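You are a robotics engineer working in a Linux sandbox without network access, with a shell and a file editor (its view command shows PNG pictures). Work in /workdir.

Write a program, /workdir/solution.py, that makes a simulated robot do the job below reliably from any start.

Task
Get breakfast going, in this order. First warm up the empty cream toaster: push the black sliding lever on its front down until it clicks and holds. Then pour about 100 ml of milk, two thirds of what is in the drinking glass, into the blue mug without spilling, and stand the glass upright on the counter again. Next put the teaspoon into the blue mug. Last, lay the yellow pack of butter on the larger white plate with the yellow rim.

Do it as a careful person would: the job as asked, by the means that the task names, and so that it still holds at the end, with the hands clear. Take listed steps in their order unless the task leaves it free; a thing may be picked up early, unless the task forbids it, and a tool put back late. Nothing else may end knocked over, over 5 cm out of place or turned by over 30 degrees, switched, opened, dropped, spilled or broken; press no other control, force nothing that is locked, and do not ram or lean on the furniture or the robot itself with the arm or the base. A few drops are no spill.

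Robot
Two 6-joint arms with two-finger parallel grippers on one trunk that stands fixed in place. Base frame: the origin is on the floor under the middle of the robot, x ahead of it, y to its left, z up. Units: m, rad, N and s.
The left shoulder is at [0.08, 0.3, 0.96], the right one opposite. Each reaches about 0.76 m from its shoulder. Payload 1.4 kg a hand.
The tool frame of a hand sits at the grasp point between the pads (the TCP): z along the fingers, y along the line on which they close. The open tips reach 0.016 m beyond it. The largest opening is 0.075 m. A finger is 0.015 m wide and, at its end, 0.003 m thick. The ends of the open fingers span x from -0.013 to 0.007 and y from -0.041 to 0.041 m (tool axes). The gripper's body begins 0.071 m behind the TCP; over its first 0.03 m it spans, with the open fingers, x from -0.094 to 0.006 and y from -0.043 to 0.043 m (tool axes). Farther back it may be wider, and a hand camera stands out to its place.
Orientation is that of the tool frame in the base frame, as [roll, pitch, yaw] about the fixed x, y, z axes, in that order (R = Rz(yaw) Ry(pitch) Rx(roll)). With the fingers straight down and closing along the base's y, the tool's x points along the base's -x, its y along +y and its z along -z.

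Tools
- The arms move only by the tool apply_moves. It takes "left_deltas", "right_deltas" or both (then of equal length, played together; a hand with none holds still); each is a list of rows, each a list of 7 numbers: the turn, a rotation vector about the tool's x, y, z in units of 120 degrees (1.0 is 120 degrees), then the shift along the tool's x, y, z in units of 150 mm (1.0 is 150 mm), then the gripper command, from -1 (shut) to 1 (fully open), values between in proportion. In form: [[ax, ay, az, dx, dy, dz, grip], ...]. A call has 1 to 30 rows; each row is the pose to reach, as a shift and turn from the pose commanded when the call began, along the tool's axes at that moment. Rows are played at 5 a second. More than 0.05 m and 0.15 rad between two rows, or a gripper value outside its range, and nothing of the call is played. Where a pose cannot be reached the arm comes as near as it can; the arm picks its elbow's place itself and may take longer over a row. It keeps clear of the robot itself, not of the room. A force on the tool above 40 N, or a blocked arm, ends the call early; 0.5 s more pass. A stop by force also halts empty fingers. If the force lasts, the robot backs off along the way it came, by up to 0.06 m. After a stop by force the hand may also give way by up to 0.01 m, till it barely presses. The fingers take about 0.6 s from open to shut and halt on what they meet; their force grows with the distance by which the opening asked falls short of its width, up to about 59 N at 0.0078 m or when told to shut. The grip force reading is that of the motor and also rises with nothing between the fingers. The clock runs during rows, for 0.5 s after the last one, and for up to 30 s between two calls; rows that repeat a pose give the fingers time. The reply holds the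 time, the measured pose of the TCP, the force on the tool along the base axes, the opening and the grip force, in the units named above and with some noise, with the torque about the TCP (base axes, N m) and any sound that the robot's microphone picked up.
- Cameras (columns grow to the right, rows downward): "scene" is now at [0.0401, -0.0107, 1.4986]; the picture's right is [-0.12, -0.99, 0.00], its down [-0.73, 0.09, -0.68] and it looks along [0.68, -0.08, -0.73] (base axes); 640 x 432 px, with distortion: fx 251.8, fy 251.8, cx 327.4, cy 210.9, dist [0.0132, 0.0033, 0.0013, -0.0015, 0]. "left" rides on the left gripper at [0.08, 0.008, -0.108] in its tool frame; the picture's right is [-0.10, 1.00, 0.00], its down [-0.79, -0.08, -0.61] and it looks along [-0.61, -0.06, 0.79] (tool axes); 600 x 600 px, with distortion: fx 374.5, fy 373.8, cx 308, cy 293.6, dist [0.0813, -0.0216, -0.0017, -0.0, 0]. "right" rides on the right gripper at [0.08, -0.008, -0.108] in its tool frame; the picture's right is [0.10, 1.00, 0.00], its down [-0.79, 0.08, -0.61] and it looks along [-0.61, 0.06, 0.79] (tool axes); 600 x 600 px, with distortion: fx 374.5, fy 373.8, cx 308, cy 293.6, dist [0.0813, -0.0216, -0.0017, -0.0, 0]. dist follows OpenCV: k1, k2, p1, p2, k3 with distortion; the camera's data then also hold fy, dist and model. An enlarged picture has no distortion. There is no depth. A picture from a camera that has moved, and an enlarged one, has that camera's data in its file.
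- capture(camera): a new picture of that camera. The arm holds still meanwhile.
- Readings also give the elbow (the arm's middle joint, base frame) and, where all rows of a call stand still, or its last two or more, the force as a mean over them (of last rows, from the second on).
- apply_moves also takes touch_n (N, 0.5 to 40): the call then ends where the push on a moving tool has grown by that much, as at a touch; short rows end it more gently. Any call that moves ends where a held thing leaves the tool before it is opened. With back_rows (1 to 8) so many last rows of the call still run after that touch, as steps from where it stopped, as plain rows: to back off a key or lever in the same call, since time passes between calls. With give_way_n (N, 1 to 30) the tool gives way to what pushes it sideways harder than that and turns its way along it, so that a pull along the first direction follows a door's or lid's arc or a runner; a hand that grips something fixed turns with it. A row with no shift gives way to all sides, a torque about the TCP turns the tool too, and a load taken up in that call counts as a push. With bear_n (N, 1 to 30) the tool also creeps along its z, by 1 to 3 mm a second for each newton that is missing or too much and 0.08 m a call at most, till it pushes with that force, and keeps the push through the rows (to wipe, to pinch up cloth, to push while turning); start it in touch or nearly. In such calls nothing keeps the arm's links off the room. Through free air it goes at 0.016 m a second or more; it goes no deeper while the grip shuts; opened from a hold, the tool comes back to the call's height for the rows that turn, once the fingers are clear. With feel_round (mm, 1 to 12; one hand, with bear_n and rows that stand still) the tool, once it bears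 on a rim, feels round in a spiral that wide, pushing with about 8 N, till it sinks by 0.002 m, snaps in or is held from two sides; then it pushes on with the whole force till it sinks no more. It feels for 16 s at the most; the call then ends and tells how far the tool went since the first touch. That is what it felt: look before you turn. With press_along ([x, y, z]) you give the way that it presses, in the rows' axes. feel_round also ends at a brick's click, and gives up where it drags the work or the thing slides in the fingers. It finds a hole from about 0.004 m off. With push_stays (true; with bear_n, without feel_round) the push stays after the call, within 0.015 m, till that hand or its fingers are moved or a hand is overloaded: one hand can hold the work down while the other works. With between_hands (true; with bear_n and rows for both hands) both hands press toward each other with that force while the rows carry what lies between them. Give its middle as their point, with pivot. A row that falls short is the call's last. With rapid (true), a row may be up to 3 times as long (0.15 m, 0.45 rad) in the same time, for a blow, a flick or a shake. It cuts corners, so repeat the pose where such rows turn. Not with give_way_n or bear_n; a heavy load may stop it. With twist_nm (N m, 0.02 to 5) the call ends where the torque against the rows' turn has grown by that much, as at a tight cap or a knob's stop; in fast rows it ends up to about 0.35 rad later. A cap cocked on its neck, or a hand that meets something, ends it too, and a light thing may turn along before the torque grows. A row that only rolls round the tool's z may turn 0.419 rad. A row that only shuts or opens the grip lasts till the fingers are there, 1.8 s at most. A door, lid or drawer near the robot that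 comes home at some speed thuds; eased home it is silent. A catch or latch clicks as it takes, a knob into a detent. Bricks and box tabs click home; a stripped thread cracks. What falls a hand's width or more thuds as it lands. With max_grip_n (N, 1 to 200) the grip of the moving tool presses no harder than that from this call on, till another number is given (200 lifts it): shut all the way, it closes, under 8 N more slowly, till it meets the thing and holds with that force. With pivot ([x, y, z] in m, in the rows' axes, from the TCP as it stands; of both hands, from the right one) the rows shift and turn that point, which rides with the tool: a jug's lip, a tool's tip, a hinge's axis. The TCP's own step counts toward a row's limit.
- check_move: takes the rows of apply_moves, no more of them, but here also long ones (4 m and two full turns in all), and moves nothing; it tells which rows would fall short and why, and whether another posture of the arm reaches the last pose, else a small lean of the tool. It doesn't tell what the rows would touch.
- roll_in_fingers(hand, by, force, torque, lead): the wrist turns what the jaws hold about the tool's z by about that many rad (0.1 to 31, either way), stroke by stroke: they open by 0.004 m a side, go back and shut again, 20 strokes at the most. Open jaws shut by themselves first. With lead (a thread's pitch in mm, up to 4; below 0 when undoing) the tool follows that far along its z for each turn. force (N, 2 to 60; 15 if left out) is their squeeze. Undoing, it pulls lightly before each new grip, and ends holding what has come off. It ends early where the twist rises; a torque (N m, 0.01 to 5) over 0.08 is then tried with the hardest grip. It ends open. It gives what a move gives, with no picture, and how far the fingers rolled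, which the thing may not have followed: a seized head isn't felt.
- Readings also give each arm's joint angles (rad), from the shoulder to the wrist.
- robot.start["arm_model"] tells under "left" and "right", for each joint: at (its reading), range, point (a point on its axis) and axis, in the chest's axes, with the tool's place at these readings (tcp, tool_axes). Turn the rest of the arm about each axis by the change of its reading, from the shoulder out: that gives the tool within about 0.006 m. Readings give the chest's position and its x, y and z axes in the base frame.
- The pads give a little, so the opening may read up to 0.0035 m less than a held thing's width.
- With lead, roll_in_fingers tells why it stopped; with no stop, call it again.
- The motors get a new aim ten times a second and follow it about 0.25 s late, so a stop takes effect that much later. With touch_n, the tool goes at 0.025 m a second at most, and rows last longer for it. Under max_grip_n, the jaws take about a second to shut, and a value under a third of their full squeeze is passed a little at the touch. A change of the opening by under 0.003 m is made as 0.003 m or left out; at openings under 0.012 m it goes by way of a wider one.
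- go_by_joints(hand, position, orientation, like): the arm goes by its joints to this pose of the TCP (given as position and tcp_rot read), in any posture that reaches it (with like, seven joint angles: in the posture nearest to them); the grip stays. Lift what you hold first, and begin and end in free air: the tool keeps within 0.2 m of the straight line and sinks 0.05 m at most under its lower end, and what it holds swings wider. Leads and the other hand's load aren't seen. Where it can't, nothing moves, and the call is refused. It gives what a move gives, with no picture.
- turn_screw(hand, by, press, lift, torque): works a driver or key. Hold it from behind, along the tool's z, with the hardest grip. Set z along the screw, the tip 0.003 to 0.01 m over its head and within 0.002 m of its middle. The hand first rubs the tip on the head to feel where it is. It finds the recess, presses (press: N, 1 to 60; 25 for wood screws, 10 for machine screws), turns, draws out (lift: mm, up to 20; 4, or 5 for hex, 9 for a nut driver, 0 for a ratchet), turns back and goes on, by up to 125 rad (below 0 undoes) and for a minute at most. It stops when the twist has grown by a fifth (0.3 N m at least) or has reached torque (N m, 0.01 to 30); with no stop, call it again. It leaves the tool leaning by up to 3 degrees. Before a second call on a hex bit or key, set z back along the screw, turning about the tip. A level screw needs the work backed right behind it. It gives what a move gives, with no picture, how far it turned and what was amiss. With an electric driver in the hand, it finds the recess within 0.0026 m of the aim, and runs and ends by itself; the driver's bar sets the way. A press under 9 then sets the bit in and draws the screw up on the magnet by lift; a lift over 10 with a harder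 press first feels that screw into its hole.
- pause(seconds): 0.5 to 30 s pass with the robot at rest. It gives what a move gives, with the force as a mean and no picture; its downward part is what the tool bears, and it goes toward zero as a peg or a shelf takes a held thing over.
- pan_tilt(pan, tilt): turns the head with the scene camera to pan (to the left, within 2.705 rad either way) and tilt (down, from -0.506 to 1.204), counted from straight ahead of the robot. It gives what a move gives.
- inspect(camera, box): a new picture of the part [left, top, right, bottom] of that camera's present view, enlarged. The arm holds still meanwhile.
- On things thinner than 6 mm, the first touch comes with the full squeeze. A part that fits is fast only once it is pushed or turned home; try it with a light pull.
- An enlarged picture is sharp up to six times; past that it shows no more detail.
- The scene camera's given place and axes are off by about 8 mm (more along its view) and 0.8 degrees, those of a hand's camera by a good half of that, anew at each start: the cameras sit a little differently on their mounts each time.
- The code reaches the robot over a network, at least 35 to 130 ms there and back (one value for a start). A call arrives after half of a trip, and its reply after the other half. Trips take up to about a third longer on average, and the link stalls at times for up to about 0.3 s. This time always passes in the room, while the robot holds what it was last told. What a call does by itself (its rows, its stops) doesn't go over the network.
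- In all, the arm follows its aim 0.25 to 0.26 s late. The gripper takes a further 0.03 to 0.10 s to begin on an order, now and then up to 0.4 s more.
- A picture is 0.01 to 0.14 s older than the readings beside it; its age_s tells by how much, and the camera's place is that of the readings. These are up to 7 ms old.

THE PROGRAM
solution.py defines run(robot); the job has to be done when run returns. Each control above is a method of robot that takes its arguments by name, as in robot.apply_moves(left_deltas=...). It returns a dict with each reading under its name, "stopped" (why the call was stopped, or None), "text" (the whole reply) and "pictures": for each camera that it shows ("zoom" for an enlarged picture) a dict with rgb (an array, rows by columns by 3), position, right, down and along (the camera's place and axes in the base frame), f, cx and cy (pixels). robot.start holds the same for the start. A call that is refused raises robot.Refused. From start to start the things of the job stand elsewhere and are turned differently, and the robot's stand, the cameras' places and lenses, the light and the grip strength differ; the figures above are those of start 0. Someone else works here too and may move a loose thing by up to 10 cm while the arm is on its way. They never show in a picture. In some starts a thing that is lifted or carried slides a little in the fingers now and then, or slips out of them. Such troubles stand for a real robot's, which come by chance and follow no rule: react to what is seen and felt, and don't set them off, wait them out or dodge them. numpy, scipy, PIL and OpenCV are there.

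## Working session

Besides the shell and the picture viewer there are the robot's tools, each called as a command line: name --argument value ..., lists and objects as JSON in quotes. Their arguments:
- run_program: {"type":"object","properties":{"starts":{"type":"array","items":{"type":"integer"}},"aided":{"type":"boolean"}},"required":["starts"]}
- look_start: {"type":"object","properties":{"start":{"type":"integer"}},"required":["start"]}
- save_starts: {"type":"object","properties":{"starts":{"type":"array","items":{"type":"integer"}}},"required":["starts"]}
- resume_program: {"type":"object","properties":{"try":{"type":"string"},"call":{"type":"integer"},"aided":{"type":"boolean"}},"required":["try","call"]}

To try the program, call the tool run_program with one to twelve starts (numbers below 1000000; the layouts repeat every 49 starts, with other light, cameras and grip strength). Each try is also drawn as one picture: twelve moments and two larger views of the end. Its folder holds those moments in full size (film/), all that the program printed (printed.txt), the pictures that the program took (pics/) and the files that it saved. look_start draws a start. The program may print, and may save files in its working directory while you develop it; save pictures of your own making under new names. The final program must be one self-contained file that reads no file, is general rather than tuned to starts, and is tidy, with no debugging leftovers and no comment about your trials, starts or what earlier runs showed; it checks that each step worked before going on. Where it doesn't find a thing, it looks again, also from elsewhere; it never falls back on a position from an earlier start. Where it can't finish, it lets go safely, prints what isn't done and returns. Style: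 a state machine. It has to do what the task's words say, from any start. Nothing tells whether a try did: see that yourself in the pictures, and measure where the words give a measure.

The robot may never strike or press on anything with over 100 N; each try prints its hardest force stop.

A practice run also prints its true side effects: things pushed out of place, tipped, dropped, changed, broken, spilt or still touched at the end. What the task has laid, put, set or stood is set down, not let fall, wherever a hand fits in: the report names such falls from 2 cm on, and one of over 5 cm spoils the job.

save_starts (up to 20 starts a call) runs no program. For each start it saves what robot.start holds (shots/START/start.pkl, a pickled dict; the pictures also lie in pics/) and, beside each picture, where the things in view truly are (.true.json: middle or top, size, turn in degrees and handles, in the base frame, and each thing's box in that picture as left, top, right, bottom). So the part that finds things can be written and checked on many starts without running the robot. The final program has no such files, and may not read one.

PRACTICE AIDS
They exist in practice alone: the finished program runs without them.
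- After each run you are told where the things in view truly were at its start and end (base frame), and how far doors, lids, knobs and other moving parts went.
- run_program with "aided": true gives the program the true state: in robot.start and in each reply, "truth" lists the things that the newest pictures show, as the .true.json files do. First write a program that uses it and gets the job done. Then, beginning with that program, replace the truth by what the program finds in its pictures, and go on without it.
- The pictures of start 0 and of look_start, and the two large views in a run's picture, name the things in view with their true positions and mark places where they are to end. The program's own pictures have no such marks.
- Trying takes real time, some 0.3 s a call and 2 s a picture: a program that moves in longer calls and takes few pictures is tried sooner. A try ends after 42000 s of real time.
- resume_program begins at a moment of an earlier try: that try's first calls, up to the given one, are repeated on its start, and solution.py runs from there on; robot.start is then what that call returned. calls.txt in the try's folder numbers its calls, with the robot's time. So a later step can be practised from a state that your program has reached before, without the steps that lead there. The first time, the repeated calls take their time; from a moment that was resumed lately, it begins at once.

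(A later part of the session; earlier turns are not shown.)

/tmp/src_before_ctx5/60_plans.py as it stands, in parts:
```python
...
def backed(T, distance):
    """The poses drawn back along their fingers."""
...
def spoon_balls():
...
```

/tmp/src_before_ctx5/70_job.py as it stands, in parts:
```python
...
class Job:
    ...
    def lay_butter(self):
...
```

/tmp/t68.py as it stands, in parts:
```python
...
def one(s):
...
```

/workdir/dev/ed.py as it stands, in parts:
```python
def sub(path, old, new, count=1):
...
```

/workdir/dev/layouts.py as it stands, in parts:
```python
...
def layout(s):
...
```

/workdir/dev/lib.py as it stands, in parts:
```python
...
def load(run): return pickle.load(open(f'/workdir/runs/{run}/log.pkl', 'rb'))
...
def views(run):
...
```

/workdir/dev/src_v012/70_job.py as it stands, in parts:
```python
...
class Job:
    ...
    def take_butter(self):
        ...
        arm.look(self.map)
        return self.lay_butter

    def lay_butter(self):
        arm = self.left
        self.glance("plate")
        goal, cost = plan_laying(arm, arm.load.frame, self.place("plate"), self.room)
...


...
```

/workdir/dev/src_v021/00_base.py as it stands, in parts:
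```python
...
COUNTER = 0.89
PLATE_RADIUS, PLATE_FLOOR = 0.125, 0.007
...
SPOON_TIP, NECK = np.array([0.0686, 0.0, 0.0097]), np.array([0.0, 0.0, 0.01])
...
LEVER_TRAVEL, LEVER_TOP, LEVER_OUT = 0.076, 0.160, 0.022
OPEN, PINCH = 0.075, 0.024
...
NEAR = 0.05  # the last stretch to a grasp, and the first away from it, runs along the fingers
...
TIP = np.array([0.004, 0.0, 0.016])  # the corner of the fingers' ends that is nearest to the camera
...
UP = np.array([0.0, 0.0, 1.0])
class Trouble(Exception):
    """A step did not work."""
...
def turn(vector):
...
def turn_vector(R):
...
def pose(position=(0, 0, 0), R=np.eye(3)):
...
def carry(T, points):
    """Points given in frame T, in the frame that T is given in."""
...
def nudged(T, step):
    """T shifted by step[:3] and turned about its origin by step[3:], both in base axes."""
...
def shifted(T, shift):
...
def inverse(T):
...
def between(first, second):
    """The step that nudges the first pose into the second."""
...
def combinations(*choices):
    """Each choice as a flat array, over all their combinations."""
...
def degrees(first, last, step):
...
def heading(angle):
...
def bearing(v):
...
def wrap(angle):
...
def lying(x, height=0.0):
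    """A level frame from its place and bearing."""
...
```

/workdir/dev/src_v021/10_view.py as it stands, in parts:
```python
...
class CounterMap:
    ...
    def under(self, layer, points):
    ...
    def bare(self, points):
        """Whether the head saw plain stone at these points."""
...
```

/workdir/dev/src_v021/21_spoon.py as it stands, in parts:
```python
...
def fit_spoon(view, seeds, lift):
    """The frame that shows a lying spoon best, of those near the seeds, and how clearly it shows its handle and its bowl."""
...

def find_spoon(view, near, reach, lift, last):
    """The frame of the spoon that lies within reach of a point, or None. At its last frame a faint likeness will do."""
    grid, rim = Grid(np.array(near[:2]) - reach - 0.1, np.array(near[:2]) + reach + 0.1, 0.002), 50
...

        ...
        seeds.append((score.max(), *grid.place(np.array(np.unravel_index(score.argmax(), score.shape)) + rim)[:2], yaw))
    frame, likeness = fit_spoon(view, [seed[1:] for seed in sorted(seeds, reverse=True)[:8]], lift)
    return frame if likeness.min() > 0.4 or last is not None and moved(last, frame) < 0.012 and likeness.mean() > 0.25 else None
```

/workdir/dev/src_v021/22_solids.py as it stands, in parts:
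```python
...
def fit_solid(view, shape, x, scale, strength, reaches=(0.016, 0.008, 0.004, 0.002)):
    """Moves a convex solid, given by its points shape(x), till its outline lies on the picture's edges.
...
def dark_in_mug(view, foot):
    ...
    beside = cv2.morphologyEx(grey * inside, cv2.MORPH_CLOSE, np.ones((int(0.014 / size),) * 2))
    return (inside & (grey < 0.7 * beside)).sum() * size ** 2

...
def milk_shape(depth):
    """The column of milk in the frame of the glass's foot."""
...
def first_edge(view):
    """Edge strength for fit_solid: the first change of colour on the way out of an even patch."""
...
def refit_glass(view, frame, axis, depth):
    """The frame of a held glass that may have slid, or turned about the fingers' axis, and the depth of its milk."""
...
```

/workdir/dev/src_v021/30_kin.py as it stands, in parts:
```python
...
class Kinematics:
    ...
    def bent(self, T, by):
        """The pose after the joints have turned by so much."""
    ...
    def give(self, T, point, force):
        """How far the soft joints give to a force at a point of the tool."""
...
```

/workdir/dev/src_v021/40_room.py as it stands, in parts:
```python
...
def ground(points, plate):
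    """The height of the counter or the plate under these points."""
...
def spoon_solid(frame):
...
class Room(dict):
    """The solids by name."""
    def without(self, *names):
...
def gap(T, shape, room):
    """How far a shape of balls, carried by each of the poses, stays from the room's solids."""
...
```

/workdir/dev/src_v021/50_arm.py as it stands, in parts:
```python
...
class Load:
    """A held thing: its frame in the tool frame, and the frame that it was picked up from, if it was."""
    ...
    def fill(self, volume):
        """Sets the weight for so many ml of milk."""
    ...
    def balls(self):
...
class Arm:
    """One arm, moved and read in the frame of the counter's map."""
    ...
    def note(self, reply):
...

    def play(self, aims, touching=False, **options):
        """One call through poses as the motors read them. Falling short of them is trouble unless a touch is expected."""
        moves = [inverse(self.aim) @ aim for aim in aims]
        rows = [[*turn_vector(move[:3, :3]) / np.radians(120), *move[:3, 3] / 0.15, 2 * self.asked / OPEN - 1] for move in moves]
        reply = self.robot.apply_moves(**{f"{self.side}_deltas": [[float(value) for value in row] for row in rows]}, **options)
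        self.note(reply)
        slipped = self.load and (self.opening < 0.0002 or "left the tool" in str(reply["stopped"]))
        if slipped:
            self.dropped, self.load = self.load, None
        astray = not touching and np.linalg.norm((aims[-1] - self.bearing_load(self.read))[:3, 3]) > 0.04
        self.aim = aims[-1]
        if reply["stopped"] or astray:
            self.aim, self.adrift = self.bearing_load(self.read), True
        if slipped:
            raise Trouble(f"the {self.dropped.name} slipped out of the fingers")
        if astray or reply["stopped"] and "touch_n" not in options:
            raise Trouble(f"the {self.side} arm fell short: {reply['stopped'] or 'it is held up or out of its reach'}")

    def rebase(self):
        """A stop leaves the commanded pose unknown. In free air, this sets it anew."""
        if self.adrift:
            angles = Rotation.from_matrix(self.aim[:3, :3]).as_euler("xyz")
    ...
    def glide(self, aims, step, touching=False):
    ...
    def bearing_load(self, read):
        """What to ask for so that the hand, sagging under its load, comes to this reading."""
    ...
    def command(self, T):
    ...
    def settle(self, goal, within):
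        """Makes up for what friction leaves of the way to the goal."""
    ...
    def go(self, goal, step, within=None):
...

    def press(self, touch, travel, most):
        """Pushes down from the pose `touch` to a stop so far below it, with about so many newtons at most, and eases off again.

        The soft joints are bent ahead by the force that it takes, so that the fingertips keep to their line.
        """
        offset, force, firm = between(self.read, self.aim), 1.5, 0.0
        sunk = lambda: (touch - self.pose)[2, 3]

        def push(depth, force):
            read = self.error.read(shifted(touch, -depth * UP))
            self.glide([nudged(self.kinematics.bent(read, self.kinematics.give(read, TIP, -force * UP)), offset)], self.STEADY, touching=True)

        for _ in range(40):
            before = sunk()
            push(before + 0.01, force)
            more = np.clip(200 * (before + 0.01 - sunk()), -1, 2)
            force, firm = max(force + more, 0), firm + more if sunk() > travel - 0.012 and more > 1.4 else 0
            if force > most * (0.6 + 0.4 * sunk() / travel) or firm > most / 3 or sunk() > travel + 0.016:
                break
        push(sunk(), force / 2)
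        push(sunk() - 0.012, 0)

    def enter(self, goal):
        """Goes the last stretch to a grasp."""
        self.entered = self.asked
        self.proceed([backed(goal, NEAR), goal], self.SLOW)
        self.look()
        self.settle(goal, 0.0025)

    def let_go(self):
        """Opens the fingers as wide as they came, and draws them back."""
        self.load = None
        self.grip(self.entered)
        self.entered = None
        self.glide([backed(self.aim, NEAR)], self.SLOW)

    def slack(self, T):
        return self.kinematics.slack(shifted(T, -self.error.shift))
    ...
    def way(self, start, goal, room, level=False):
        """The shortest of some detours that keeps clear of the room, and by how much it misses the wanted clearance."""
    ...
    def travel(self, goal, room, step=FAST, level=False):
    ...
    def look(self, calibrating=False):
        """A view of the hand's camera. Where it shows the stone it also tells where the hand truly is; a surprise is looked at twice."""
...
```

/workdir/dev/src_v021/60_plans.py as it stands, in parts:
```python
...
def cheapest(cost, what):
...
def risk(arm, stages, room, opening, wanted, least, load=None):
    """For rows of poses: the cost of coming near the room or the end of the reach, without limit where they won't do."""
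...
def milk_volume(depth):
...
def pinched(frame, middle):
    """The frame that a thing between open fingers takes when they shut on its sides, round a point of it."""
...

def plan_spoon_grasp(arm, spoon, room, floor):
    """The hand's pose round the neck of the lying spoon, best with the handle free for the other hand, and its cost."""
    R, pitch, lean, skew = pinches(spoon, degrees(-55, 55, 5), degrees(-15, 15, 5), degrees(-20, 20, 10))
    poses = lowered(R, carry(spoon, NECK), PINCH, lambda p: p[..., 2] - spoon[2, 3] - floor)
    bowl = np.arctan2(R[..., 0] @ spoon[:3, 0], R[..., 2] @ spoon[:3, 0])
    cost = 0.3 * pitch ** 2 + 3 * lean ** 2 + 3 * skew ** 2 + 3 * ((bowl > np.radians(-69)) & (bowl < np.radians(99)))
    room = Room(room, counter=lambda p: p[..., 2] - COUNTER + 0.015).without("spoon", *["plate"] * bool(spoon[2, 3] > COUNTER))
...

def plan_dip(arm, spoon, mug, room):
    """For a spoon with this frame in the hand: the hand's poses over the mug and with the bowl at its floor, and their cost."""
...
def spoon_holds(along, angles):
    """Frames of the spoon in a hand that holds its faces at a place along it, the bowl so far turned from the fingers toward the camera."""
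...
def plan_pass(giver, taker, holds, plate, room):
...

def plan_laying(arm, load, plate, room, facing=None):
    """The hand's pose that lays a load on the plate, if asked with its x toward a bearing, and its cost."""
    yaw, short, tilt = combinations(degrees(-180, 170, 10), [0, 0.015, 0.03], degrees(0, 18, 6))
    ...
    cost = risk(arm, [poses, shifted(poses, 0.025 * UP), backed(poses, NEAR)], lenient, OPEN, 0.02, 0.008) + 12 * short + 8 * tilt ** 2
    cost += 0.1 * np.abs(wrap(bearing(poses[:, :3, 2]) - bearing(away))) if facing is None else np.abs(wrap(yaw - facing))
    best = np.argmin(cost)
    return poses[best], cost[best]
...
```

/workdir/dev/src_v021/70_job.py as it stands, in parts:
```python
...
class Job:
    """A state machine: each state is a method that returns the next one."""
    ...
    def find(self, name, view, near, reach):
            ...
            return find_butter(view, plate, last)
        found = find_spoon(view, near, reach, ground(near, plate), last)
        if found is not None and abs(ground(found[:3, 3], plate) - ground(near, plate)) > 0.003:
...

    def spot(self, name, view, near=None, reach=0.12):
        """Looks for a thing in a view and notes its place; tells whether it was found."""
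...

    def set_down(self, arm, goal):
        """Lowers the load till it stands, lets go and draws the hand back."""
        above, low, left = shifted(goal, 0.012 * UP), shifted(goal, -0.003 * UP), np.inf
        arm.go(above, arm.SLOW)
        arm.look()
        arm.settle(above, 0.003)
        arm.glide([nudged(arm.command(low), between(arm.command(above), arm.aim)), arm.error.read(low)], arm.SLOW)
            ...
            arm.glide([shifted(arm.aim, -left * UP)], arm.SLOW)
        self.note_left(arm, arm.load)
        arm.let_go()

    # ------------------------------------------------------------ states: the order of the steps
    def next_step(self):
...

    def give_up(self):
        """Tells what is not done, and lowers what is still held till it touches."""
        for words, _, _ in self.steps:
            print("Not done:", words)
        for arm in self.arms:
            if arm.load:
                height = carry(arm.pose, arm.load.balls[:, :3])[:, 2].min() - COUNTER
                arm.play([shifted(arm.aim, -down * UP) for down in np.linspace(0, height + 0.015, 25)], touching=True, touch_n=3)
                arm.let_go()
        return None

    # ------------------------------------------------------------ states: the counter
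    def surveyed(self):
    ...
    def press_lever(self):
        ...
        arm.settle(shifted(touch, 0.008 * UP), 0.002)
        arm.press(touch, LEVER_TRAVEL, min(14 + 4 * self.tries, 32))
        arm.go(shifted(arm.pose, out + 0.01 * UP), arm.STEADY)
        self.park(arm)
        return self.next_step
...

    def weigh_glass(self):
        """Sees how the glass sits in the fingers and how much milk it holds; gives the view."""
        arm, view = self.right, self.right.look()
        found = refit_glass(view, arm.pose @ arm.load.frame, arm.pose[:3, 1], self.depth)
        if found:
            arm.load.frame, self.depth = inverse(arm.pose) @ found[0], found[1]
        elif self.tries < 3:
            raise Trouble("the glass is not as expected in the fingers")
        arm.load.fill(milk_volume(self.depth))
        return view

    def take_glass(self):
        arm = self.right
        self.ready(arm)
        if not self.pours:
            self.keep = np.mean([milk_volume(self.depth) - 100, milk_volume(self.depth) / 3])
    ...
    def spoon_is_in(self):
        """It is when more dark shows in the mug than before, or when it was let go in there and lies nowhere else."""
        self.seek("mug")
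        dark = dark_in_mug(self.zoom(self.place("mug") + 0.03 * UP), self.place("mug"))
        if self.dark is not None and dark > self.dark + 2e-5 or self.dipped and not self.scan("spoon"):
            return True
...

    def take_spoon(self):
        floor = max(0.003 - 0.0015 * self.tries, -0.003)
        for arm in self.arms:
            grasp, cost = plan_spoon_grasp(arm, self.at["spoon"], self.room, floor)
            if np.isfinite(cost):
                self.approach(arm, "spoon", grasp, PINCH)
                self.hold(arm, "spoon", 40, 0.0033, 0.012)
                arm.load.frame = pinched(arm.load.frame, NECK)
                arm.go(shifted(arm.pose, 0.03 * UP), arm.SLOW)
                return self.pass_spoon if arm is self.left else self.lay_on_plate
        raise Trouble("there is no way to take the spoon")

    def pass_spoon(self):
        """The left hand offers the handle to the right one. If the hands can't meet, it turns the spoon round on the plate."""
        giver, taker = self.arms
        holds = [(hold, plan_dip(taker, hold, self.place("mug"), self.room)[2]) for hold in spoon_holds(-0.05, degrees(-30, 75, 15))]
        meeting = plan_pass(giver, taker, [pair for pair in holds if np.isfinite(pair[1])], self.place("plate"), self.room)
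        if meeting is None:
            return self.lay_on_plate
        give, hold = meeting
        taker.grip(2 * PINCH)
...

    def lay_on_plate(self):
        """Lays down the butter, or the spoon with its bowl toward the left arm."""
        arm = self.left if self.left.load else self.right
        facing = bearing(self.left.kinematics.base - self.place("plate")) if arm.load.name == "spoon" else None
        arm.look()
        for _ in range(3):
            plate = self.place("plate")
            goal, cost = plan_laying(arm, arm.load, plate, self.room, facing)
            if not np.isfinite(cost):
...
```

```bash
cd /workdir && cat > /tmp/t85.py <<'E'
import sys; sys.path.insert(0,'/workdir/dev')
from lib import *
L=views('021_start16')
def refit(view, frame, axis, depth, seeds):
    def moved(x):
        hinge = pose(frame[:3, 3] + 0.06 * frame[:3, 2])
        return shifted(hinge @ pose(R=turn(axis * x[3])) @ inverse(hinge) @ frame, x[:3])
    def shape(x):
        T, points = moved(x), milk_shape(abs(x[4]))
        points[40:, 2] -= points[40:, :2] @ T[2, :2] / T[2, 2]
        return carry(T, points)
    scale, edge = np.array([0.005, 0.005, 0.01, 0.04, 0.02]), first_edge(view)
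    for seed in seeds:
        x,share=fit_solid(view, shape, seed, scale, edge, (0.012, 0.008, 0.004, 0.002))
        print('  ',np.int32(1000*np.array(seed)),'->',np.int32(1000*x),'%.2f'%share)
for i,d in ((18,0.055),(19,0.055),(21,0.018)):
    e=L[i]; print(i)
    refit(e['view'],e['pose']@L[18]['load'],e['pose'][:3,1],d,[[0,0,-s,0,g] for s in (0,0.012,0.03,0.045) for g in (d,d+0.012,d/2)])
E
python3 /tmp/t85.py
```

```text
18
   [ 0  0  0  0 55] -> [ 0  0  0 -3 53] 0.93
   [ 0  0  0  0 67] -> [ 0  0  0 -5 65] 0.81
   [ 0  0  0  0 27] -> [ 0  0  0 -1 25] 0.68
   [  0   0 -12   0  55] -> [  1   0 -14 -27  68] 0.66
   [  0   0 -12   0  67] -> [  0   0  -7 -45  60] 0.70
   [  0   0 -12   0  27] -> [  0   0 -14 -60  39] 0.39
   [  0   0 -30   0  55] -> [  3   0 -30 -23  66] 0.44
   [  0   0 -30   0  67] -> [  2   0 -28 -50  64] 0.47
   [  0   0 -30   0  27] -> [-41  -9 -35   4  31] 0.24
   [  0   0 -45   0  55] -> [  3   0 -29 -30  57] 0.44
   [  0   0 -45   0  67] -> [  4   1 -41 -43  76] 0.47
   [  0   0 -45   0  27] -> [ -2  -1 -46 -27  29] 0.35
19
   [ 0  0  0  0 55] -> [ 15   6 -14 309  85] 0.36
   [ 0  0  0  0 67] -> [ 16   2 -21 909 138] 0.39
   [ 0  0  0  0 27] -> [-15  -3 -15  62  40] 0.54
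   [  0   0 -12   0  55] -> [ 16   1 -31 989 107] 0.45
   [  0   0 -12   0  67] -> [ 14   1 -25 880 140] 0.39
   [  0   0 -12   0  27] -> [-14  -3 -21  61  32] 0.94
   [  0   0 -30   0  55] -> [-14  -3 -34  28  60] 0.59
   [  0   0 -30   0  67] -> [  20    3  -36 1065  132] 0.45
   [  0   0 -30   0  27] -> [-13  -2 -31  65  42] 0.82
   [  0   0 -45   0  55] -> [-11  -2 -48  58  59] 0.66
   [  0   0 -45   0  67] -> [-11  -2 -51  54  62] 0.64
   [  0   0 -45   0  27] -> [-12  -2 -45  36  49] 0.54
21
   [ 0  0  0  0 18] -> [  3  -2   2 225  21] 0.47
   [ 0  0  0  0 30] -> [  6  -1   2 229  26] 0.46
   [0 0 0 0 9] -> [-42  -5  15 -25  -1] 0.49
   [  0   0 -12   0  18] -> [  9   7 -15 -22  12] 0.56
   [  0   0 -12   0  30] -> [ -36   -5   -7 -654   24] 0.47
   [  0   0 -12   0   9] -> [  9   7 -15 -22  11] 0.58
   [  0   0 -30   0  18] -> [ 14  10 -38 -41  33] 0.54
   [  0   0 -30   0  30] -> [ 13   9 -34 -39  29] 0.53
   [  0   0 -30   0   9] -> [-46 -11 -37  51  21] 0.00
   [  0   0 -45   0  18] -> [-50 -14 -50  24  36] 0.00
   [  0   0 -45   0  30] -> [ -9  -3 -51 -47  32] 0.23
   [  0   0 -45   0   9] -> [ -1   2 -44   6  10] 0.44
```

```bash
cd /workdir && cat dev/ed.py && cat > /tmp/e1.py <<'E'
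import sys; sys.path.insert(0,'/workdir/dev')
from ed import *
A,J,P,S,O='src/50_arm.py','src/70_job.py','src/60_plans.py','src/21_spoon.py','src/22_solids.py'
def rep(f,a,b):
    t=open(f).read(); assert t.count(a)==1,(f,a,t.count(a)); open(f,'w').write(t.replace(a,b))
def span(f,a,b,new):
    t=open(f).read(); assert t.count(a)==1,(f,a); i=t.index(a); j=t.index(b,i); open(f,'w').write(t[:i]+new+t[j:])
span(A,'    def play(self','    def rebase','''    def play(self, aims, touching=False, **options):
        """One call through poses as the motors read them. A stop is trouble, and so is falling short unless a touch is expected."""
        moves = [inverse(self.aim) @ aim for aim in aims]
        rows = [[*turn_vector(move[:3, :3]) / np.radians(120), *move[:3, 3] / 0.15, 2 * self.asked / OPEN - 1] for move in moves]
        reply = self.robot.apply_moves(**{f"{self.side}_deltas": [[float(value) for value in row] for row in rows]}, **options)
        self.note(reply)
        slipped = self.load and (self.opening < 0.0002 or "left the tool" in str(reply["stopped"]))
        if slipped:
            self.dropped, self.load = self.load, None
        here = self.bearing_load(self.read)
        self.aim = here if reply["stopped"] else aims[-1]
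        astray = not touching and np.linalg.norm((self.aim - here)[:3, 3]) > 0.04
        self.adrift |= bool(reply["stopped"] or astray)
        if astray:
            self.glide([here], self.STEADY, touching=True)
        if slipped:
            raise Trouble(f"the {self.dropped.name} slipped out of the fingers")
        if reply["stopped"] or astray:
            raise Trouble(f"the {self.side} arm fell short: {reply['stopped'] or 'it is held up or out of its reach'}")

''')
span(A,'    def press(self','    def enter','''    def press(self, touch, travel, most):
        """Pushes down so far from the pose `touch`, with about so many newtons at most, and eases off again.

        The soft joints are bent ahead by the force that it takes, so that the fingertips keep to their line.
        """
        self.entered, offset, force = self.asked, between(self.read, self.aim), 1.5
        sunk = lambda: (touch - self.pose)[2, 3]

        def push(depth, force):
            read = self.error.read(shifted(touch, -depth * UP))
            self.glide([nudged(self.kinematics.bent(read, self.kinematics.give(read, TIP, -force * UP)), offset)], self.STEADY, touching=True)

        for _ in range(40):
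            depth = sunk() + 0.01
            push(depth, force)
            force = max(force + np.clip(200 * (depth - sunk()), -1, 2), 0)
            if sunk() > travel or force > most * (0.6 + 0.4 * sunk() / travel):
                break
        push(sunk(), force / 2)
        push(sunk() - 0.012, 0)

    def lower(self, goal):
        """Brings the load down to the goal, and on till the hand no longer follows. The hand then rests without pressing."""
        above, low = shifted(goal, 0.012 * UP), shifted(goal, -0.003 * UP)
        self.glide([self.command(above)], self.SLOW, touching=True)
        self.look()
        if (self.pose - above)[2, 3] < 0.012:
            self.settle(above, 0.003)
        self.glide([nudged(self.command(low), between(self.command(above), self.aim)), self.error.read(low)], self.SLOW, touching=True)
        for _ in range(6):
            before = self.read
            self.glide([shifted(self.aim, -0.012 * UP)], self.SLOW, touching=True)
            if (before - self.read)[2, 3] < 0.003:
                break
        self.glide([self.read], self.STEADY, touching=True)

''')
span(J,'    def set_down','    # ------------------------------------------------------------ states: the order','''    def set_down(self, arm, goal):
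        arm.lower(goal)
        self.note_left(arm, arm.load)
        arm.let_go()

''')
span(J,'    def give_up','    # ------------------------------------------------------------ states: the counter','''    def give_up(self):
        """Tells what is not done, and sets down what is still held."""
        for words, _, _ in self.steps:
            print("Not done:", words)
        for arm in self.arms:
            if arm.load:
                points = carry(arm.pose, arm.load.balls[:, :3])
                self.set_down(arm, shifted(arm.pose, -(points[:, 2] - COUNTER - ground(points, self.place("plate"))).min() * UP))
        return None

''')
rep(J,'''        arm.press(touch, LEVER_TRAVEL, min(14 + 4 * self.tries, 32))
        arm.go(shifted(arm.pose, out + 0.01 * UP), arm.STEADY)
''','''        arm.press(touch, LEVER_TRAVEL + min(0.006 * self.tries - 0.01, 0.016), min(14 + 4 * self.tries, 32))
        arm.let_go()
''')
span(J,'    def weigh_glass','    def take_glass','''    def weigh_glass(self):
        """Sees how the glass sits in the fingers and how much milk it holds; gives the view.

        After a long slide the glass is taken to hang as low as it can, and has to be put back."""
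        arm, view = self.right, self.right.look()
        frame = arm.pose @ arm.load.frame
        seen, depth = refit_glass(view, frame, arm.pose[:3, 1], self.depth) or (frame if self.tries > 2 else None, self.depth)
        if seen is None or max(moved(frame, seen) / 2, (frame - seen)[2, 3] + self.depth - depth) > 0.012:
            arm.load.frame = inverse(arm.pose) @ shifted(frame, -np.clip(frame[2, 3] - COUNTER, 0, 0.045) * UP)
            raise Trouble("the glass is not as expected in the fingers")
        arm.load.frame, self.depth = inverse(arm.pose) @ seen, depth
        arm.load.fill(milk_volume(depth))
        return view

''')
rep(J,'''        if self.dark is not None and dark > self.dark + 2e-5 or self.dipped and not self.scan("spoon"):''','''        if self.dipped and (dark > self.dark + 4e-5 or not self.scan("spoon")):''')
rep(J,'''"""It is when more dark shows in the mug than before, or when it was let go in there and lies nowhere else."""''','''"""It is when it was let go in there, and either more dark shows in the mug than before or it lies nowhere else."""''')
rep(O,'grey < 0.7 * beside','grey < 0.85 * beside')
rep(J,'''        self.note_left(arm, arm.load)
        self.room.pop("spoon")
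        self.dipped = True
''','''        self.at.pop("spoon")
        self.dipped = True
''')
span(J,'    def take_spoon','    def pass_spoon','''    def take_spoon(self):
        """A spoon that the right hand takes, or that rolls onto its edge in the fingers, is first laid on the plate."""
        floor = max(0.003 - 0.0015 * self.tries, -0.003)
        for lean, arm in ((15, self.left), (15, self.right), (35, self.left), (35, self.right)):
            grasp, cost = plan_spoon_grasp(arm, self.at["spoon"], self.room, floor, lean)
            if np.isfinite(cost):
                self.approach(arm, "spoon", grasp, PINCH)
                self.hold(arm, "spoon", 40, 0.001, 0.012)
                flat = arm.opening > 0.0033
                if flat:
                    arm.load.frame = pinched(arm.load.frame, NECK)
                arm.go(shifted(arm.pose, 0.03 * UP), arm.SLOW)
                return self.pass_spoon if flat and arm is self.left else self.lay_on_plate
        raise Trouble("there is no way to take the spoon")

''')
rep(P,'def plan_spoon_grasp(arm, spoon, room, floor):','def plan_spoon_grasp(arm, spoon, room, floor, most):')
rep(P,'''"""The hand's pose round the neck of the lying spoon, best with the handle free for the other hand, and its cost."""''','''"""The hand's pose round the spoon's neck, leaning by so many degrees at most and best with the handle free, and its cost."""''')
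rep(P,'degrees(-15, 15, 5), degrees(-20, 20, 10))','degrees(-most, most, 5), degrees(-20, 20, 10))')
rep(P,'0.3 * pitch ** 2 + 3 * lean ** 2 + 3 * skew ** 2','0.3 * pitch ** 2 + 10 * lean ** 2 + 3 * skew ** 2')
span(J,'        found = find_spoon(view, near, reach, ground(near','    def spot','''        return find_spoon(view, near, reach, plate, self.left.map, last)

''')
rep(S,'''def find_spoon(view, near, reach, lift, last):
    """The frame of the spoon that lies within reach of a point, or None. At its last frame a faint likeness will do."""''','''def search_spoon(view, near, reach, lift):
    """The frame within reach of a point that is most like a lying spoon, and its likeness."""''')
t=open(S).read(); i=t.index('    frame, likeness = fit_spoon(view')
open(S,'w').write(t[:i]+'''    return fit_spoon(view, [seed[1:] for seed in sorted(seeds, reverse=True)[:8]], lift)


def find_spoon(view, near, reach, plate, counter_map, last):
    """The spoon's frame, or None. On plain stone or on the plate less likeness will do, and at its last frame a faint one."""
    frame, likeness = search_spoon(view, near, reach, ground(near, plate))
    if abs(ground(frame[:3, 3], plate) - ground(near, plate)) > 0.003:
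        frame, likeness = fit_spoon(view, [[*frame[:2, 3], bearing(frame[:3, 0])]], ground(frame[:3, 3], plate))
    points = carry(frame, spoon_balls()[:, :3])
    on_stone = counter_map.under(counter_map.inland, points).min() > 0.004 and counter_map.bare(points).mean() > 0.75
    plain = (on_stone or ground(points, plate).min() > 0) and likeness.min() > 0.3 and likeness.mean() > 0.4
    known = last is not None and moved(last, frame) < 0.012 and likeness.mean() > 0.25
    return frame if plain or known or likeness.min() > 0.45 else None
''')
E
python3 /tmp/e1.py && python3 dev/build.py && python3 dev/undefined.py; cat /tmp/t68.py; cat dev/world.py
```

```text
def sub(path, old, new, count=1):
    t=open(path).read(); assert t.count(old)>=1,(path,old); assert count!=1 or t.count(old)==1,(path,old,t.count(old)); open(path,'w').write(t.replace(old,new))
def cut(path, first, last, new):
    t=open(path).read(); a=t.index(first); b=t.index(last,a) if last else len(t); open(path,'w').write(t[:a]+new+t[b:])
2026 lines
undefined []
unused []
attrs? {'items'}
2026 lines, longest 157
import sys; sys.path.insert(0,'/workdir/dev')
from world import *
import lib
from multiprocessing import Pool
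def one(s):
    w=world(s); a=w.left; room=w.room; o=[]
    d=w.spoon[:3,3]-a.kinematics.base; rel=np.degrees(wrap(bearing(w.spoon[:3,0])-bearing(d)))
    G=plan_spoon_grasp.__globals__; old=G['pinches']
    for lim in (30,15,10):
        G['pinches']=lambda f,p,l,k: old(f,p,l[np.abs(l)<np.radians(lim+1)],k)
        B,c=plan_spoon_grasp(a,w.spoon,room,0.0015); L=inverse(w.spoon)@B
        o.append('lean %3.0f skew %3.0f pitch %3.0f c %.1f'%(np.degrees(np.arcsin(L[2,1])),np.degrees(np.arcsin(L[0,1])),np.degrees(np.arcsin(L[0,2])),c))
    G['pinches']=old
    return '%2d r %.3f rel %4.0f '%(s,np.hypot(*d[:2]),rel)+' | '.join(o if len(set(o))>1 else o[:1])
with Pool(2) as p:
    for o in p.imap(one,range(40)): print(o)
import sys; sys.path.insert(0,'/workdir/dev')
from lib import *
from layouts import layout
import types
def world(s):
    D=layout(s); st=pickle.load(open(f'/workdir/shots/{s}/start.pkl','rb')); rb=types.SimpleNamespace(start=st)
    top=lambda n: max(D[n],key=lambda t:t['centre'][1])
    off={0:np.zeros(3)}; 
    plate=on_counter(top('plate')['centre']); m=top('enamel mug'); yaw=np.radians(m['yaw']); mug=on_counter(m['centre'])-0.0195*heading(yaw)
    glass=on_counter(top('drinking glass')['centre']); b=top('butter pack'); sp=top('teaspoon')
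    k=plate-on_counter((0.58,-0.02)) if s!=8 else np.zeros(3)
    toaster=lying([0.657+k[0],0.1875+k[1],np.radians(186)])
    butter=lying([*b['centre'][:2],np.radians(b['yaw'])]); spoon=lying([*sp['centre'][:2],np.radians(sp['yaw'])])
    cyl=lambda c,R,H: turned(np.array(c)+k[:2],lambda r,h: beyond(r-R,h-H))
    room=Room(counter=lambda p:p[...,2]-COUNTER,plate=plate_solid(pose(plate)),toaster=toaster_solid(toaster),lever=lever_solid(toaster,LEVER_TRAVEL),mug=mug_solid(pose(mug),[yaw]),glass=glass_solid(pose(glass)),butter=butter_solid(butter),spoon=spoon_solid(spoon),
      clutter=union(cyl((0.814,-0.136),0.1,0.22),cyl((0.74,-0.5),0.095,0.3),cyl((0.555,-0.63),0.05,0.08)))
    return types.SimpleNamespace(left=Arm(rb,'left'),right=Arm(rb,'right'),room=room,plate=plate,mug=mug,glass=glass,toaster=toaster,butter=butter,spoon=spoon)
if __name__=='__main__':
  vol=milk_volume(0.055); brim,last=tilt_keeping(vol),tilt_keeping(vol/3); print(vol,np.degrees([brim,last]))
  for s in range(40):
    w=world(s); t0=time.time(); o=[]
    T=plan_press(w.left,w.toaster,w.room); o.append('press dip %.0f'%np.degrees(np.arcsin(-T[2,2])))
    try:
        room=w.room.without('glass'); G=plan_glass_grasp(w.right,w.glass,w.mug,room,brim,last); g=shifted(G,-w.glass)
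        tw,sp,c=plan_pour(w.right,g,w.mug,room,brim,last)
        o.append('grasp az %.0f dip %.0f h %.3f gap %.3f | toward %.0f aside %.0f cost %.2f'%(np.degrees(bearing(G[:3,2])),np.degrees(np.arcsin(-G[2,2])),g[2,3],w.right.gap(G,room,OPEN),np.degrees(tw),np.degrees(wrap(sp+bearing(g[:3,2]))),c))
    except Trouble as e: o.append(str(e))
    print(s,*o,'%.1fs'%(time.time()-t0))
```

```bash
cd /workdir && cat > /tmp/t86.py <<'E'
import sys; sys.path.insert(0,'/workdir/dev')
from world import *
from multiprocessing import Pool
G=plan_pass.__globals__; G['blindness']=lambda arm,poses: np.zeros(len(poses))
def attempt(w,spoon,room):
    for lean,a in ((15,w.left),(15,w.right),(35,w.left),(35,w.right)):
        B,c=plan_spoon_grasp(a,spoon,room,0.0015,lean)
        if np.isfinite(c): break
    else: return 'NO GRASP',None
    L=inverse(spoon)@B; ln=np.degrees(np.arcsin(L[2,1])); o='%s lean %3.0f skew %3.0f pitch %3.0f c %.1f'%(a.side[0],ln,np.degrees(np.arcsin(L[0,1])),np.degrees(np.arcsin(L[0,2])),c)
    flat=abs(ln)<14; fr=inverse(B)@spoon
    a.load=Load('spoon',pinched(fr,NECK) if flat else fr,spoon); room=room.without('spoon'); a.opening=0.005
    try:
        if flat and a is w.left:
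            holds = [(hold, plan_dip(w.right, hold, w.mug, room)[2]) for hold in spoon_holds(-0.05, degrees(-30, 75, 15))]
            if plan_pass(w.left,w.right,[p for p in holds if np.isfinite(p[1])],w.plate,room) is not None: return o+' pass',None
        facing=bearing(w.left.kinematics.base-w.plate)
        goal,c=plan_laying(a,a.load,w.plate,room,facing)
        if not np.isfinite(c): return o+' NO LAY',None
        f=goal@a.load.frame; yaw=bearing(f[:3,0])
        return o+' lay(off %.0f)'%np.degrees(wrap(yaw-facing)),lying([*f[:2,3],yaw],PLATE_FLOOR)
    finally: a.load=None
def one(k):
    s=k%40; rng=np.random.default_rng(k); w=world(s); room=w.room.without('spoon'); spoon=w.spoon; d=np.zeros(3)
    edge=w.plate[0]-0.14; side=w.plate[1]+0.42
    while k>=40:
        d=rng.uniform(0.05,0.1)*heading(rng.uniform(0,7)); spoon=shifted(w.spoon,d); p=carry(spoon,spoon_balls()[:,:3])
        if p[:,0].min()>edge+0.01 and p[:,1].max()<side-0.01 and gap(spoon,spoon_balls(),room.without('counter'))>0.006 and (ground(p,w.plate)==0).all(): break
    o=[]
    for _ in range(3):
        r,spoon=attempt(w,spoon,Room(room,spoon=spoon_solid(spoon))); o.append(r)
        if spoon is None: break
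    return '%2d %s '%(s,np.int32(1000*d[:2]))+' | '.join(o)
with Pool(2) as p:
    for o in p.imap(one,range(int(sys.argv[1]),int(sys.argv[2]))): print(o,flush=True)
E
time python3 /tmp/t86.py 0 120 > /tmp/o86.txt; grep -c "pass$" /tmp/o86.txt; grep -E "NO|lay" /tmp/o86.txt; grep -E "lean +-?(1[0-9]|[23][0-9])" /tmp/o86.txt | grep -v lay | wc -l
```

```text
117
22 [82 16] l lean  15 skew   0 pitch  20 c 0.7 lay(off 111) | l lean  -5 skew  10 pitch  34 c 3.5 lay(off -118) | l lean   5 skew  -0 pitch  45 c 3.3 lay(off -118)
 9 [54  4] l lean -15 skew   0 pitch  20 c 0.9 lay(off -114) | l lean   0 skew  20 pitch  50 c 3.7 lay(off -135) | l lean  -5 skew   0 pitch  50 c 3.3 lay(off -144)
29 [16 78] l lean  25 skew  18 pitch -43 c 3.1 lay(off -3) | l lean   0 skew  -0 pitch -30 c 0.1 pass
31 [21 53] l lean -15 skew   0 pitch  20 c 0.9 lay(off -118) | l lean  -5 skew  10 pitch  53 c 3.5 lay(off 132) | l lean   0 skew -10 pitch  49 c 3.3 lay(off 131)
36 [58 -8] l lean -15 skew -10 pitch -32 c 1.6 lay(off -73) | l lean   5 skew  20 pitch -44 c 0.7 pass
10
real	2m8.595s
user	4m10.099s
sys	0m2.166s
```

```bash
cd /workdir && cat > /tmp/e2.py <<'E'
import sys; sys.path.insert(0,'/workdir/dev')
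from ed import *
A,J,P='src/50_arm.py','src/70_job.py','src/60_plans.py'
sub(P,'''def plan_laying(arm, load, plate, room, facing=None):
    """The hand's pose that lays a load on the plate, if asked with its x toward a bearing, and its cost."""''','''def plan_laying(arm, load, plate, room):
    """The hand's pose that lays a load on the plate, and its cost."""''')
sub(P,'''    cost += 0.1 * np.abs(wrap(bearing(poses[:, :3, 2]) - bearing(away))) if facing is None else np.abs(wrap(yaw - facing))
''','''    cost += 0.1 * np.abs(wrap(bearing(poses[:, :3, 2]) - bearing(away)))
''')
sub(P,'''def plan_dip(''','''def plan_spoon_lie(arm, left, plate, room):
    """The hand's pose that lays the spoon, on the counter or the plate, where the left hand can best take it again."""
    x, y, yaw = combinations(np.linspace(-0.12, 0.03, 6), np.linspace(0, 0.36, 10), degrees(-180, 160, 20))
    spots = plate + np.column_stack([x, y, 0 * x])
    frames = pose(spots + np.outer(ground(spots, plate), UP), turn(np.outer(yaw, UP)))
    points, poses = carry(frames, arm.load.shape[:, :3]), frames @ inverse(arm.load.frame)
    level = (np.ptp(ground(points, plate), axis=1) < 0.002) & (arm.map.under(arm.map.inland, points).min(1) > 0.015)
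    lenient = Room(room, plate=lambda p: room["plate"](p) + 0.012, counter=lambda p: room["counter"](p) + 0.015)
    cost = risk(arm, [poses, shifted(poses, 0.03 * UP), backed(poses, NEAR)], lenient, PINCH, 0.02, 0.005)
    cost[~level | (gap(frames, arm.load.shape, room.without("counter", "plate")) < 0.008)] = np.inf
    home = left.kinematics.base - spots
    order = np.argsort(cost + 0.3 * np.abs(wrap(yaw - bearing(home))) + 10 * np.linalg.norm(home, axis=1))[:40]
    cost = np.array([cost[k] + plan_spoon_grasp(left, frames[k], room, 0.0015, 10)[1] for k in order])
    return poses[order[cheapest(cost, "lay the spoon down")]]


def plan_dip(''')
sub(J,'''is first laid on the plate."""''','''is first laid down in a better place."""''')
sub(J,'''if flat and arm is self.left else self.lay_on_plate''','''if flat and arm is self.left else self.turn_spoon''')
sub(J,'''    def pass_spoon(self):
        """The left hand offers the handle to the right one. If the hands can't meet, it turns the spoon round on the plate."""''','''    def turn_spoon(self):
        arm = self.left if self.left.load else self.right
        goal = plan_spoon_lie(arm, self.left, self.place("plate"), self.room)
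        arm.travel(shifted(goal, 0.03 * UP), self.room)
        self.set_down(arm, goal)
        self.park(arm)
        return self.next_step

    def pass_spoon(self):
        """The left hand offers the handle to the right one, if the hands can meet."""''')
sub(J,'''        if meeting is None:
            return self.lay_on_plate''','''        if meeting is None:
            return self.turn_spoon''')
sub(J,'''                return self.lay_on_plate
''','''                return self.lay_butter
''')
sub(J,'''    def lay_on_plate(self):
        """Lays down the butter, or the spoon with its bowl toward the left arm."""
        arm = self.left if self.left.load else self.right
        facing = bearing(self.left.kinematics.base - self.place("plate")) if arm.load.name == "spoon" else None
''','''    def lay_butter(self):
        arm = self.left if self.left.load else self.right
''')
sub(J,'plate, self.room, facing)','plate, self.room)')
E
python3 /tmp/e2.py && python3 dev/build.py && python3 dev/undefined.py
cat > /tmp/t86.py <<'E'
import sys; sys.path.insert(0,'/workdir/dev')
from world import *
from multiprocessing import Pool
G=plan_pass.__globals__; G['blindness']=lambda arm,poses: np.zeros(len(poses))
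def attempt(w,spoon,room):
    for lean,a in ((15,w.left),(15,w.right),(35,w.left),(35,w.right)):
        B,c=plan_spoon_grasp(a,spoon,room,0.0015,lean)
        if np.isfinite(c): break
    else: return 'NO GRASP',None
    L=inverse(spoon)@B; ln=np.degrees(np.arcsin(L[2,1])); o='%s %.0f/%.0f/%.0f c%.1f'%(a.side[0],ln,np.degrees(np.arcsin(L[0,1])),np.degrees(np.arcsin(L[0,2])),c)
    flat=abs(ln)<14; fr=inverse(B)@spoon
    a.load=Load('spoon',pinched(fr,NECK) if flat else fr,spoon); room=room.without('spoon'); a.opening=0.005
    try:
        if flat and a is w.left:
            holds = [(hold, plan_dip(w.right, hold, w.mug, room)[2]) for hold in spoon_holds(-0.05, degrees(-30, 75, 15))]
            if plan_pass(w.left,w.right,[p for p in holds if np.isfinite(p[1])],w.plate,room) is not None: return o+' pass',None
        t0=time.time()
        try: goal=plan_spoon_lie(a,w.left,w.plate,room)
        except Trouble: return o+' NO LAY',None
        t1=time.time()-t0; sp=a.way(shifted(B,0.03*UP),shifted(goal,0.03*UP),room)[1]
        f=goal@a.load.frame; yaw=bearing(f[:3,0])
        return o+' lay(%.0f,%.0f,%.0f %.0fs%s)'%(*1000*(f[:2,3]-w.plate[:2]),np.degrees(yaw),t1,'' if sp>-0.015 else ' NO WAY'),f
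    finally: a.load=None
def one(k):
    s=k%40; rng=np.random.default_rng(k); w=world(s); room=w.room.without('spoon'); spoon=w.spoon; d=np.zeros(3)
    edge=w.plate[0]-0.14; side=w.plate[1]+0.42
    w.left.map=w.right.map=types.SimpleNamespace(inland=None,under=lambda l,p:np.minimum(p[...,0]-edge,side-p[...,1]))
    while k>=40:
        if k<120: spoon=shifted(w.spoon,rng.uniform(0.05,0.1)*heading(rng.uniform(0,7)))
        else: spoon=lying([*(w.plate[:2]+rng.uniform(-0.04,0.04,2)),rng.uniform(0,7)],PLATE_FLOOR) if k%2 else lying([*(w.spoon[:2,3]+rng.uniform(-0.05,0.05,2)),rng.uniform(0,7)])
        p=carry(spoon,spoon_balls()[:,:3])
        if spoon[2,3]>COUNTER or p[:,0].min()>edge+0.01 and p[:,1].max()<side-0.01 and gap(spoon,spoon_balls(),room.without('counter'))>0.006 and (ground(p,w.plate)==0).all(): break
    o=['%d (%.0f,%.0f,%.0f)'%(k,*1000*(spoon[:2,3]-w.plate[:2]),np.degrees(bearing(spoon[:3,0])))]
    for _ in range(3):
        r,spoon=attempt(w,spoon,Room(room,spoon=spoon_solid(spoon))); o.append(r)
        if spoon is None: break
    return ' | '.join(o)
with Pool(2) as p:
    for o in p.imap(one,eval(sys.argv[1])): print(o,flush=True)
E
time python3 /tmp/t86.py "[62,89,109,111,116,*range(120,170)]" > /tmp/o86.txt; grep -c "pass$" /tmp/o86.txt; grep -E "NO|lay" /tmp/o86.txt
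```

```text
2048 lines
undefined []
unused []
attrs? {'items'}
2048 lines, longest 157
55
62 (18,249,-58) | l 15/0/20 c0.7 lay(-90,280,-60 2s) | l 0/-0/15 c0.0 pass
89 (-3,196,3) | l -15/0/20 c0.9 lay(-60,160,-20 1s) | l 0/0/20 c0.0 pass
109 (-13,288,162) | l 25/18/-43 c3.1 lay(-90,240,120 2s) | l 0/-0/-15 c0.0 pass
111 (12,257,42) | l -15/0/20 c0.9 lay(-90,320,60 2s) | l 0/-0/15 c0.0 pass
116 (45,214,101) | l -15/-10/-32 c1.6 lay(-90,200,100 2s) | l -0/0/-15 c0.0 pass
121 (11,-16,-29) | l 0/0/45 c3.2 lay(-60,240,20 2s) | l 0/0/15 c0.0 pass
129 (-9,-21,0) | l -5/0/55 c3.4 lay(-60,200,20 1s) | l 0/0/20 c0.0 pass
130 (-45,187,24) | l -15/0/20 c0.9 lay(-60,280,20 1s) | l -5/0/20 c0.1 pass
135 (4,-18,1) | l 0/10/54 c3.4 lay(-90,320,-60 2s) | l 0/0/15 c0.0 pass
139 (-7,6,57) | r 0/0/50 c3.3 lay(-90,160,60 1s) | l -5/10/19 c0.3 pass
141 (19,40,1) | l 0/0/45 c3.2 lay(-60,240,-40 2s) | l 0/-0/15 c0.0 pass
145 (8,-19,-11) | l 0/0/45 c3.2 lay(-90,280,60 3s) | l 0/0/15 c0.0 pass
147 (39,23,-106) | l 15/-19/42 c4.8 lay(-90,240,-60 2s) | l 0/-0/15 c0.0 pass
151 (-1,-11,-75) | l 0/0/55 c3.3 lay(-90,320,-60 3s) | l 0/0/15 c0.0 pass
153 (35,4,45) | l -15/19/46 c4.4 lay(-90,320,60 3s) | l 0/0/15 c0.0 pass
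163 (25,-38,-132) | r 0/-0/-45 c0.2 lay(-90,160,-120 1s) | l 5/-0/-10 c0.1 pass
165 (-3,6,-51) | l 0/0/45 c3.2 lay(-60,280,20 2s) | l 0/0/15 c0.0 pass
167 (-31,12,-130) | r 0/-0/-40 c0.2 lay(-90,120,-120 1s) | l 5/20/-26 c0.7 pass
real	1m21.365s
user	2m37.966s
sys	0m1.295s
```

```bash
cd /workdir && python3 - <<'E'
import sys; sys.path.insert(0,'dev')
from layouts import layout
for s in (20,33,14,16,7,37,8,9,11,12,13,17):
    D=layout(s); print(s,[t['centre'] for t in D['teaspoon']],[t['centre'] for t in D['butter pack']])
E
cat dev/build.py
```

```text
20 [[0.514, 0.175, 0.897]] [[0.561, 0.295, 0.91]]
33 [[0.508, 0.198, 0.897]] [[0.577, 0.357, 0.91]]
14 [[0.588, 0.274, 0.897]] [[0.595, 0.405, 0.91]]
16 [[0.594, 0.216, 0.897]] [[0.618, 0.359, 0.91]]
7 [[0.562, 0.102, 0.897]] [[0.561, 0.298, 0.91]]
37 [[0.606, 0.275, 0.897]] [[0.606, 0.38, 0.91]]
8 [[0.511, 0.189, 0.897]] [[0.553, 0.317, 0.91]]
9 [[0.522, 0.121, 0.897]] [[0.524, 0.238, 0.91]]
11 [[0.501, 0.15, 0.897]] [[0.574, 0.292, 0.91]]
12 [[0.526, 0.204, 0.897]] [[0.546, 0.324, 0.91]]
13 [[0.508, 0.215, 0.897]] [[0.526, 0.322, 0.91]]
17 [[0.543, 0.285, 0.897]] [[0.535, 0.393, 0.91]]
"""build.py [extra files]: src/*.py (+ extras) -> solution.py"""
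import glob,sys
parts=[open(f).read() for f in sorted(glob.glob('/workdir/src/*.py'))+sys.argv[1:]]
text=''.join(parts)
compile(text,'solution.py','exec')
open('/workdir/solution.py','w').write(text)
print(len(text.splitlines()),'lines')
```

```bash
cd /workdir && cat > dev/x_force.py <<'E'

_pass = Job.pass_spoon
def pass_spoon(self):
    b = next(t['centre'] for e in _LOG for t in e['truth'] or [] if t['name'] == 'butter pack')
    near = lambda x, y: np.hypot(b[0] - x, b[1] - y) < 0.0015
    if not hasattr(self, 'forced'):
        self.forced = True
        if near(0.577, 0.357):
            _say('FORCED-TURN'); return self.turn_spoon
        if near(0.561, 0.295):
            _say('FORCED-PLATE'); return self.lay_butter
    return _pass(self)
Job.pass_spoon = pass_spoon
_after(Job, 'turn_spoon', lambda s, r: _say('spoon-turned'))
_lower = Arm.lower
def _lower2(self, goal):
    n = self.robot.n; _lower(self, goal); _say('low %.0f/%d' % (1000 * (self.pose - goal)[2, 3], self.robot.n - n))
Arm.lower = _lower2
E
sed -i 's/_say(.\[%d stopped: %s\]. % (s.n, r\[.stopped.\]))/_say("[%d stop]" % s.n)/' dev/x_rec.py && grep -n "stop\]" dev/x_rec.py | cut -c1-150; python3 dev/build.py dev/x_rec.py dev/x_force.py && rm -rf dev/src_v022 && cp -r src dev/src_v022
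```

```text
15:            if r.get('stopped') and 'left the tool' not in r['stopped']: _say("[%d stop]" % s.n)
2130 lines
```

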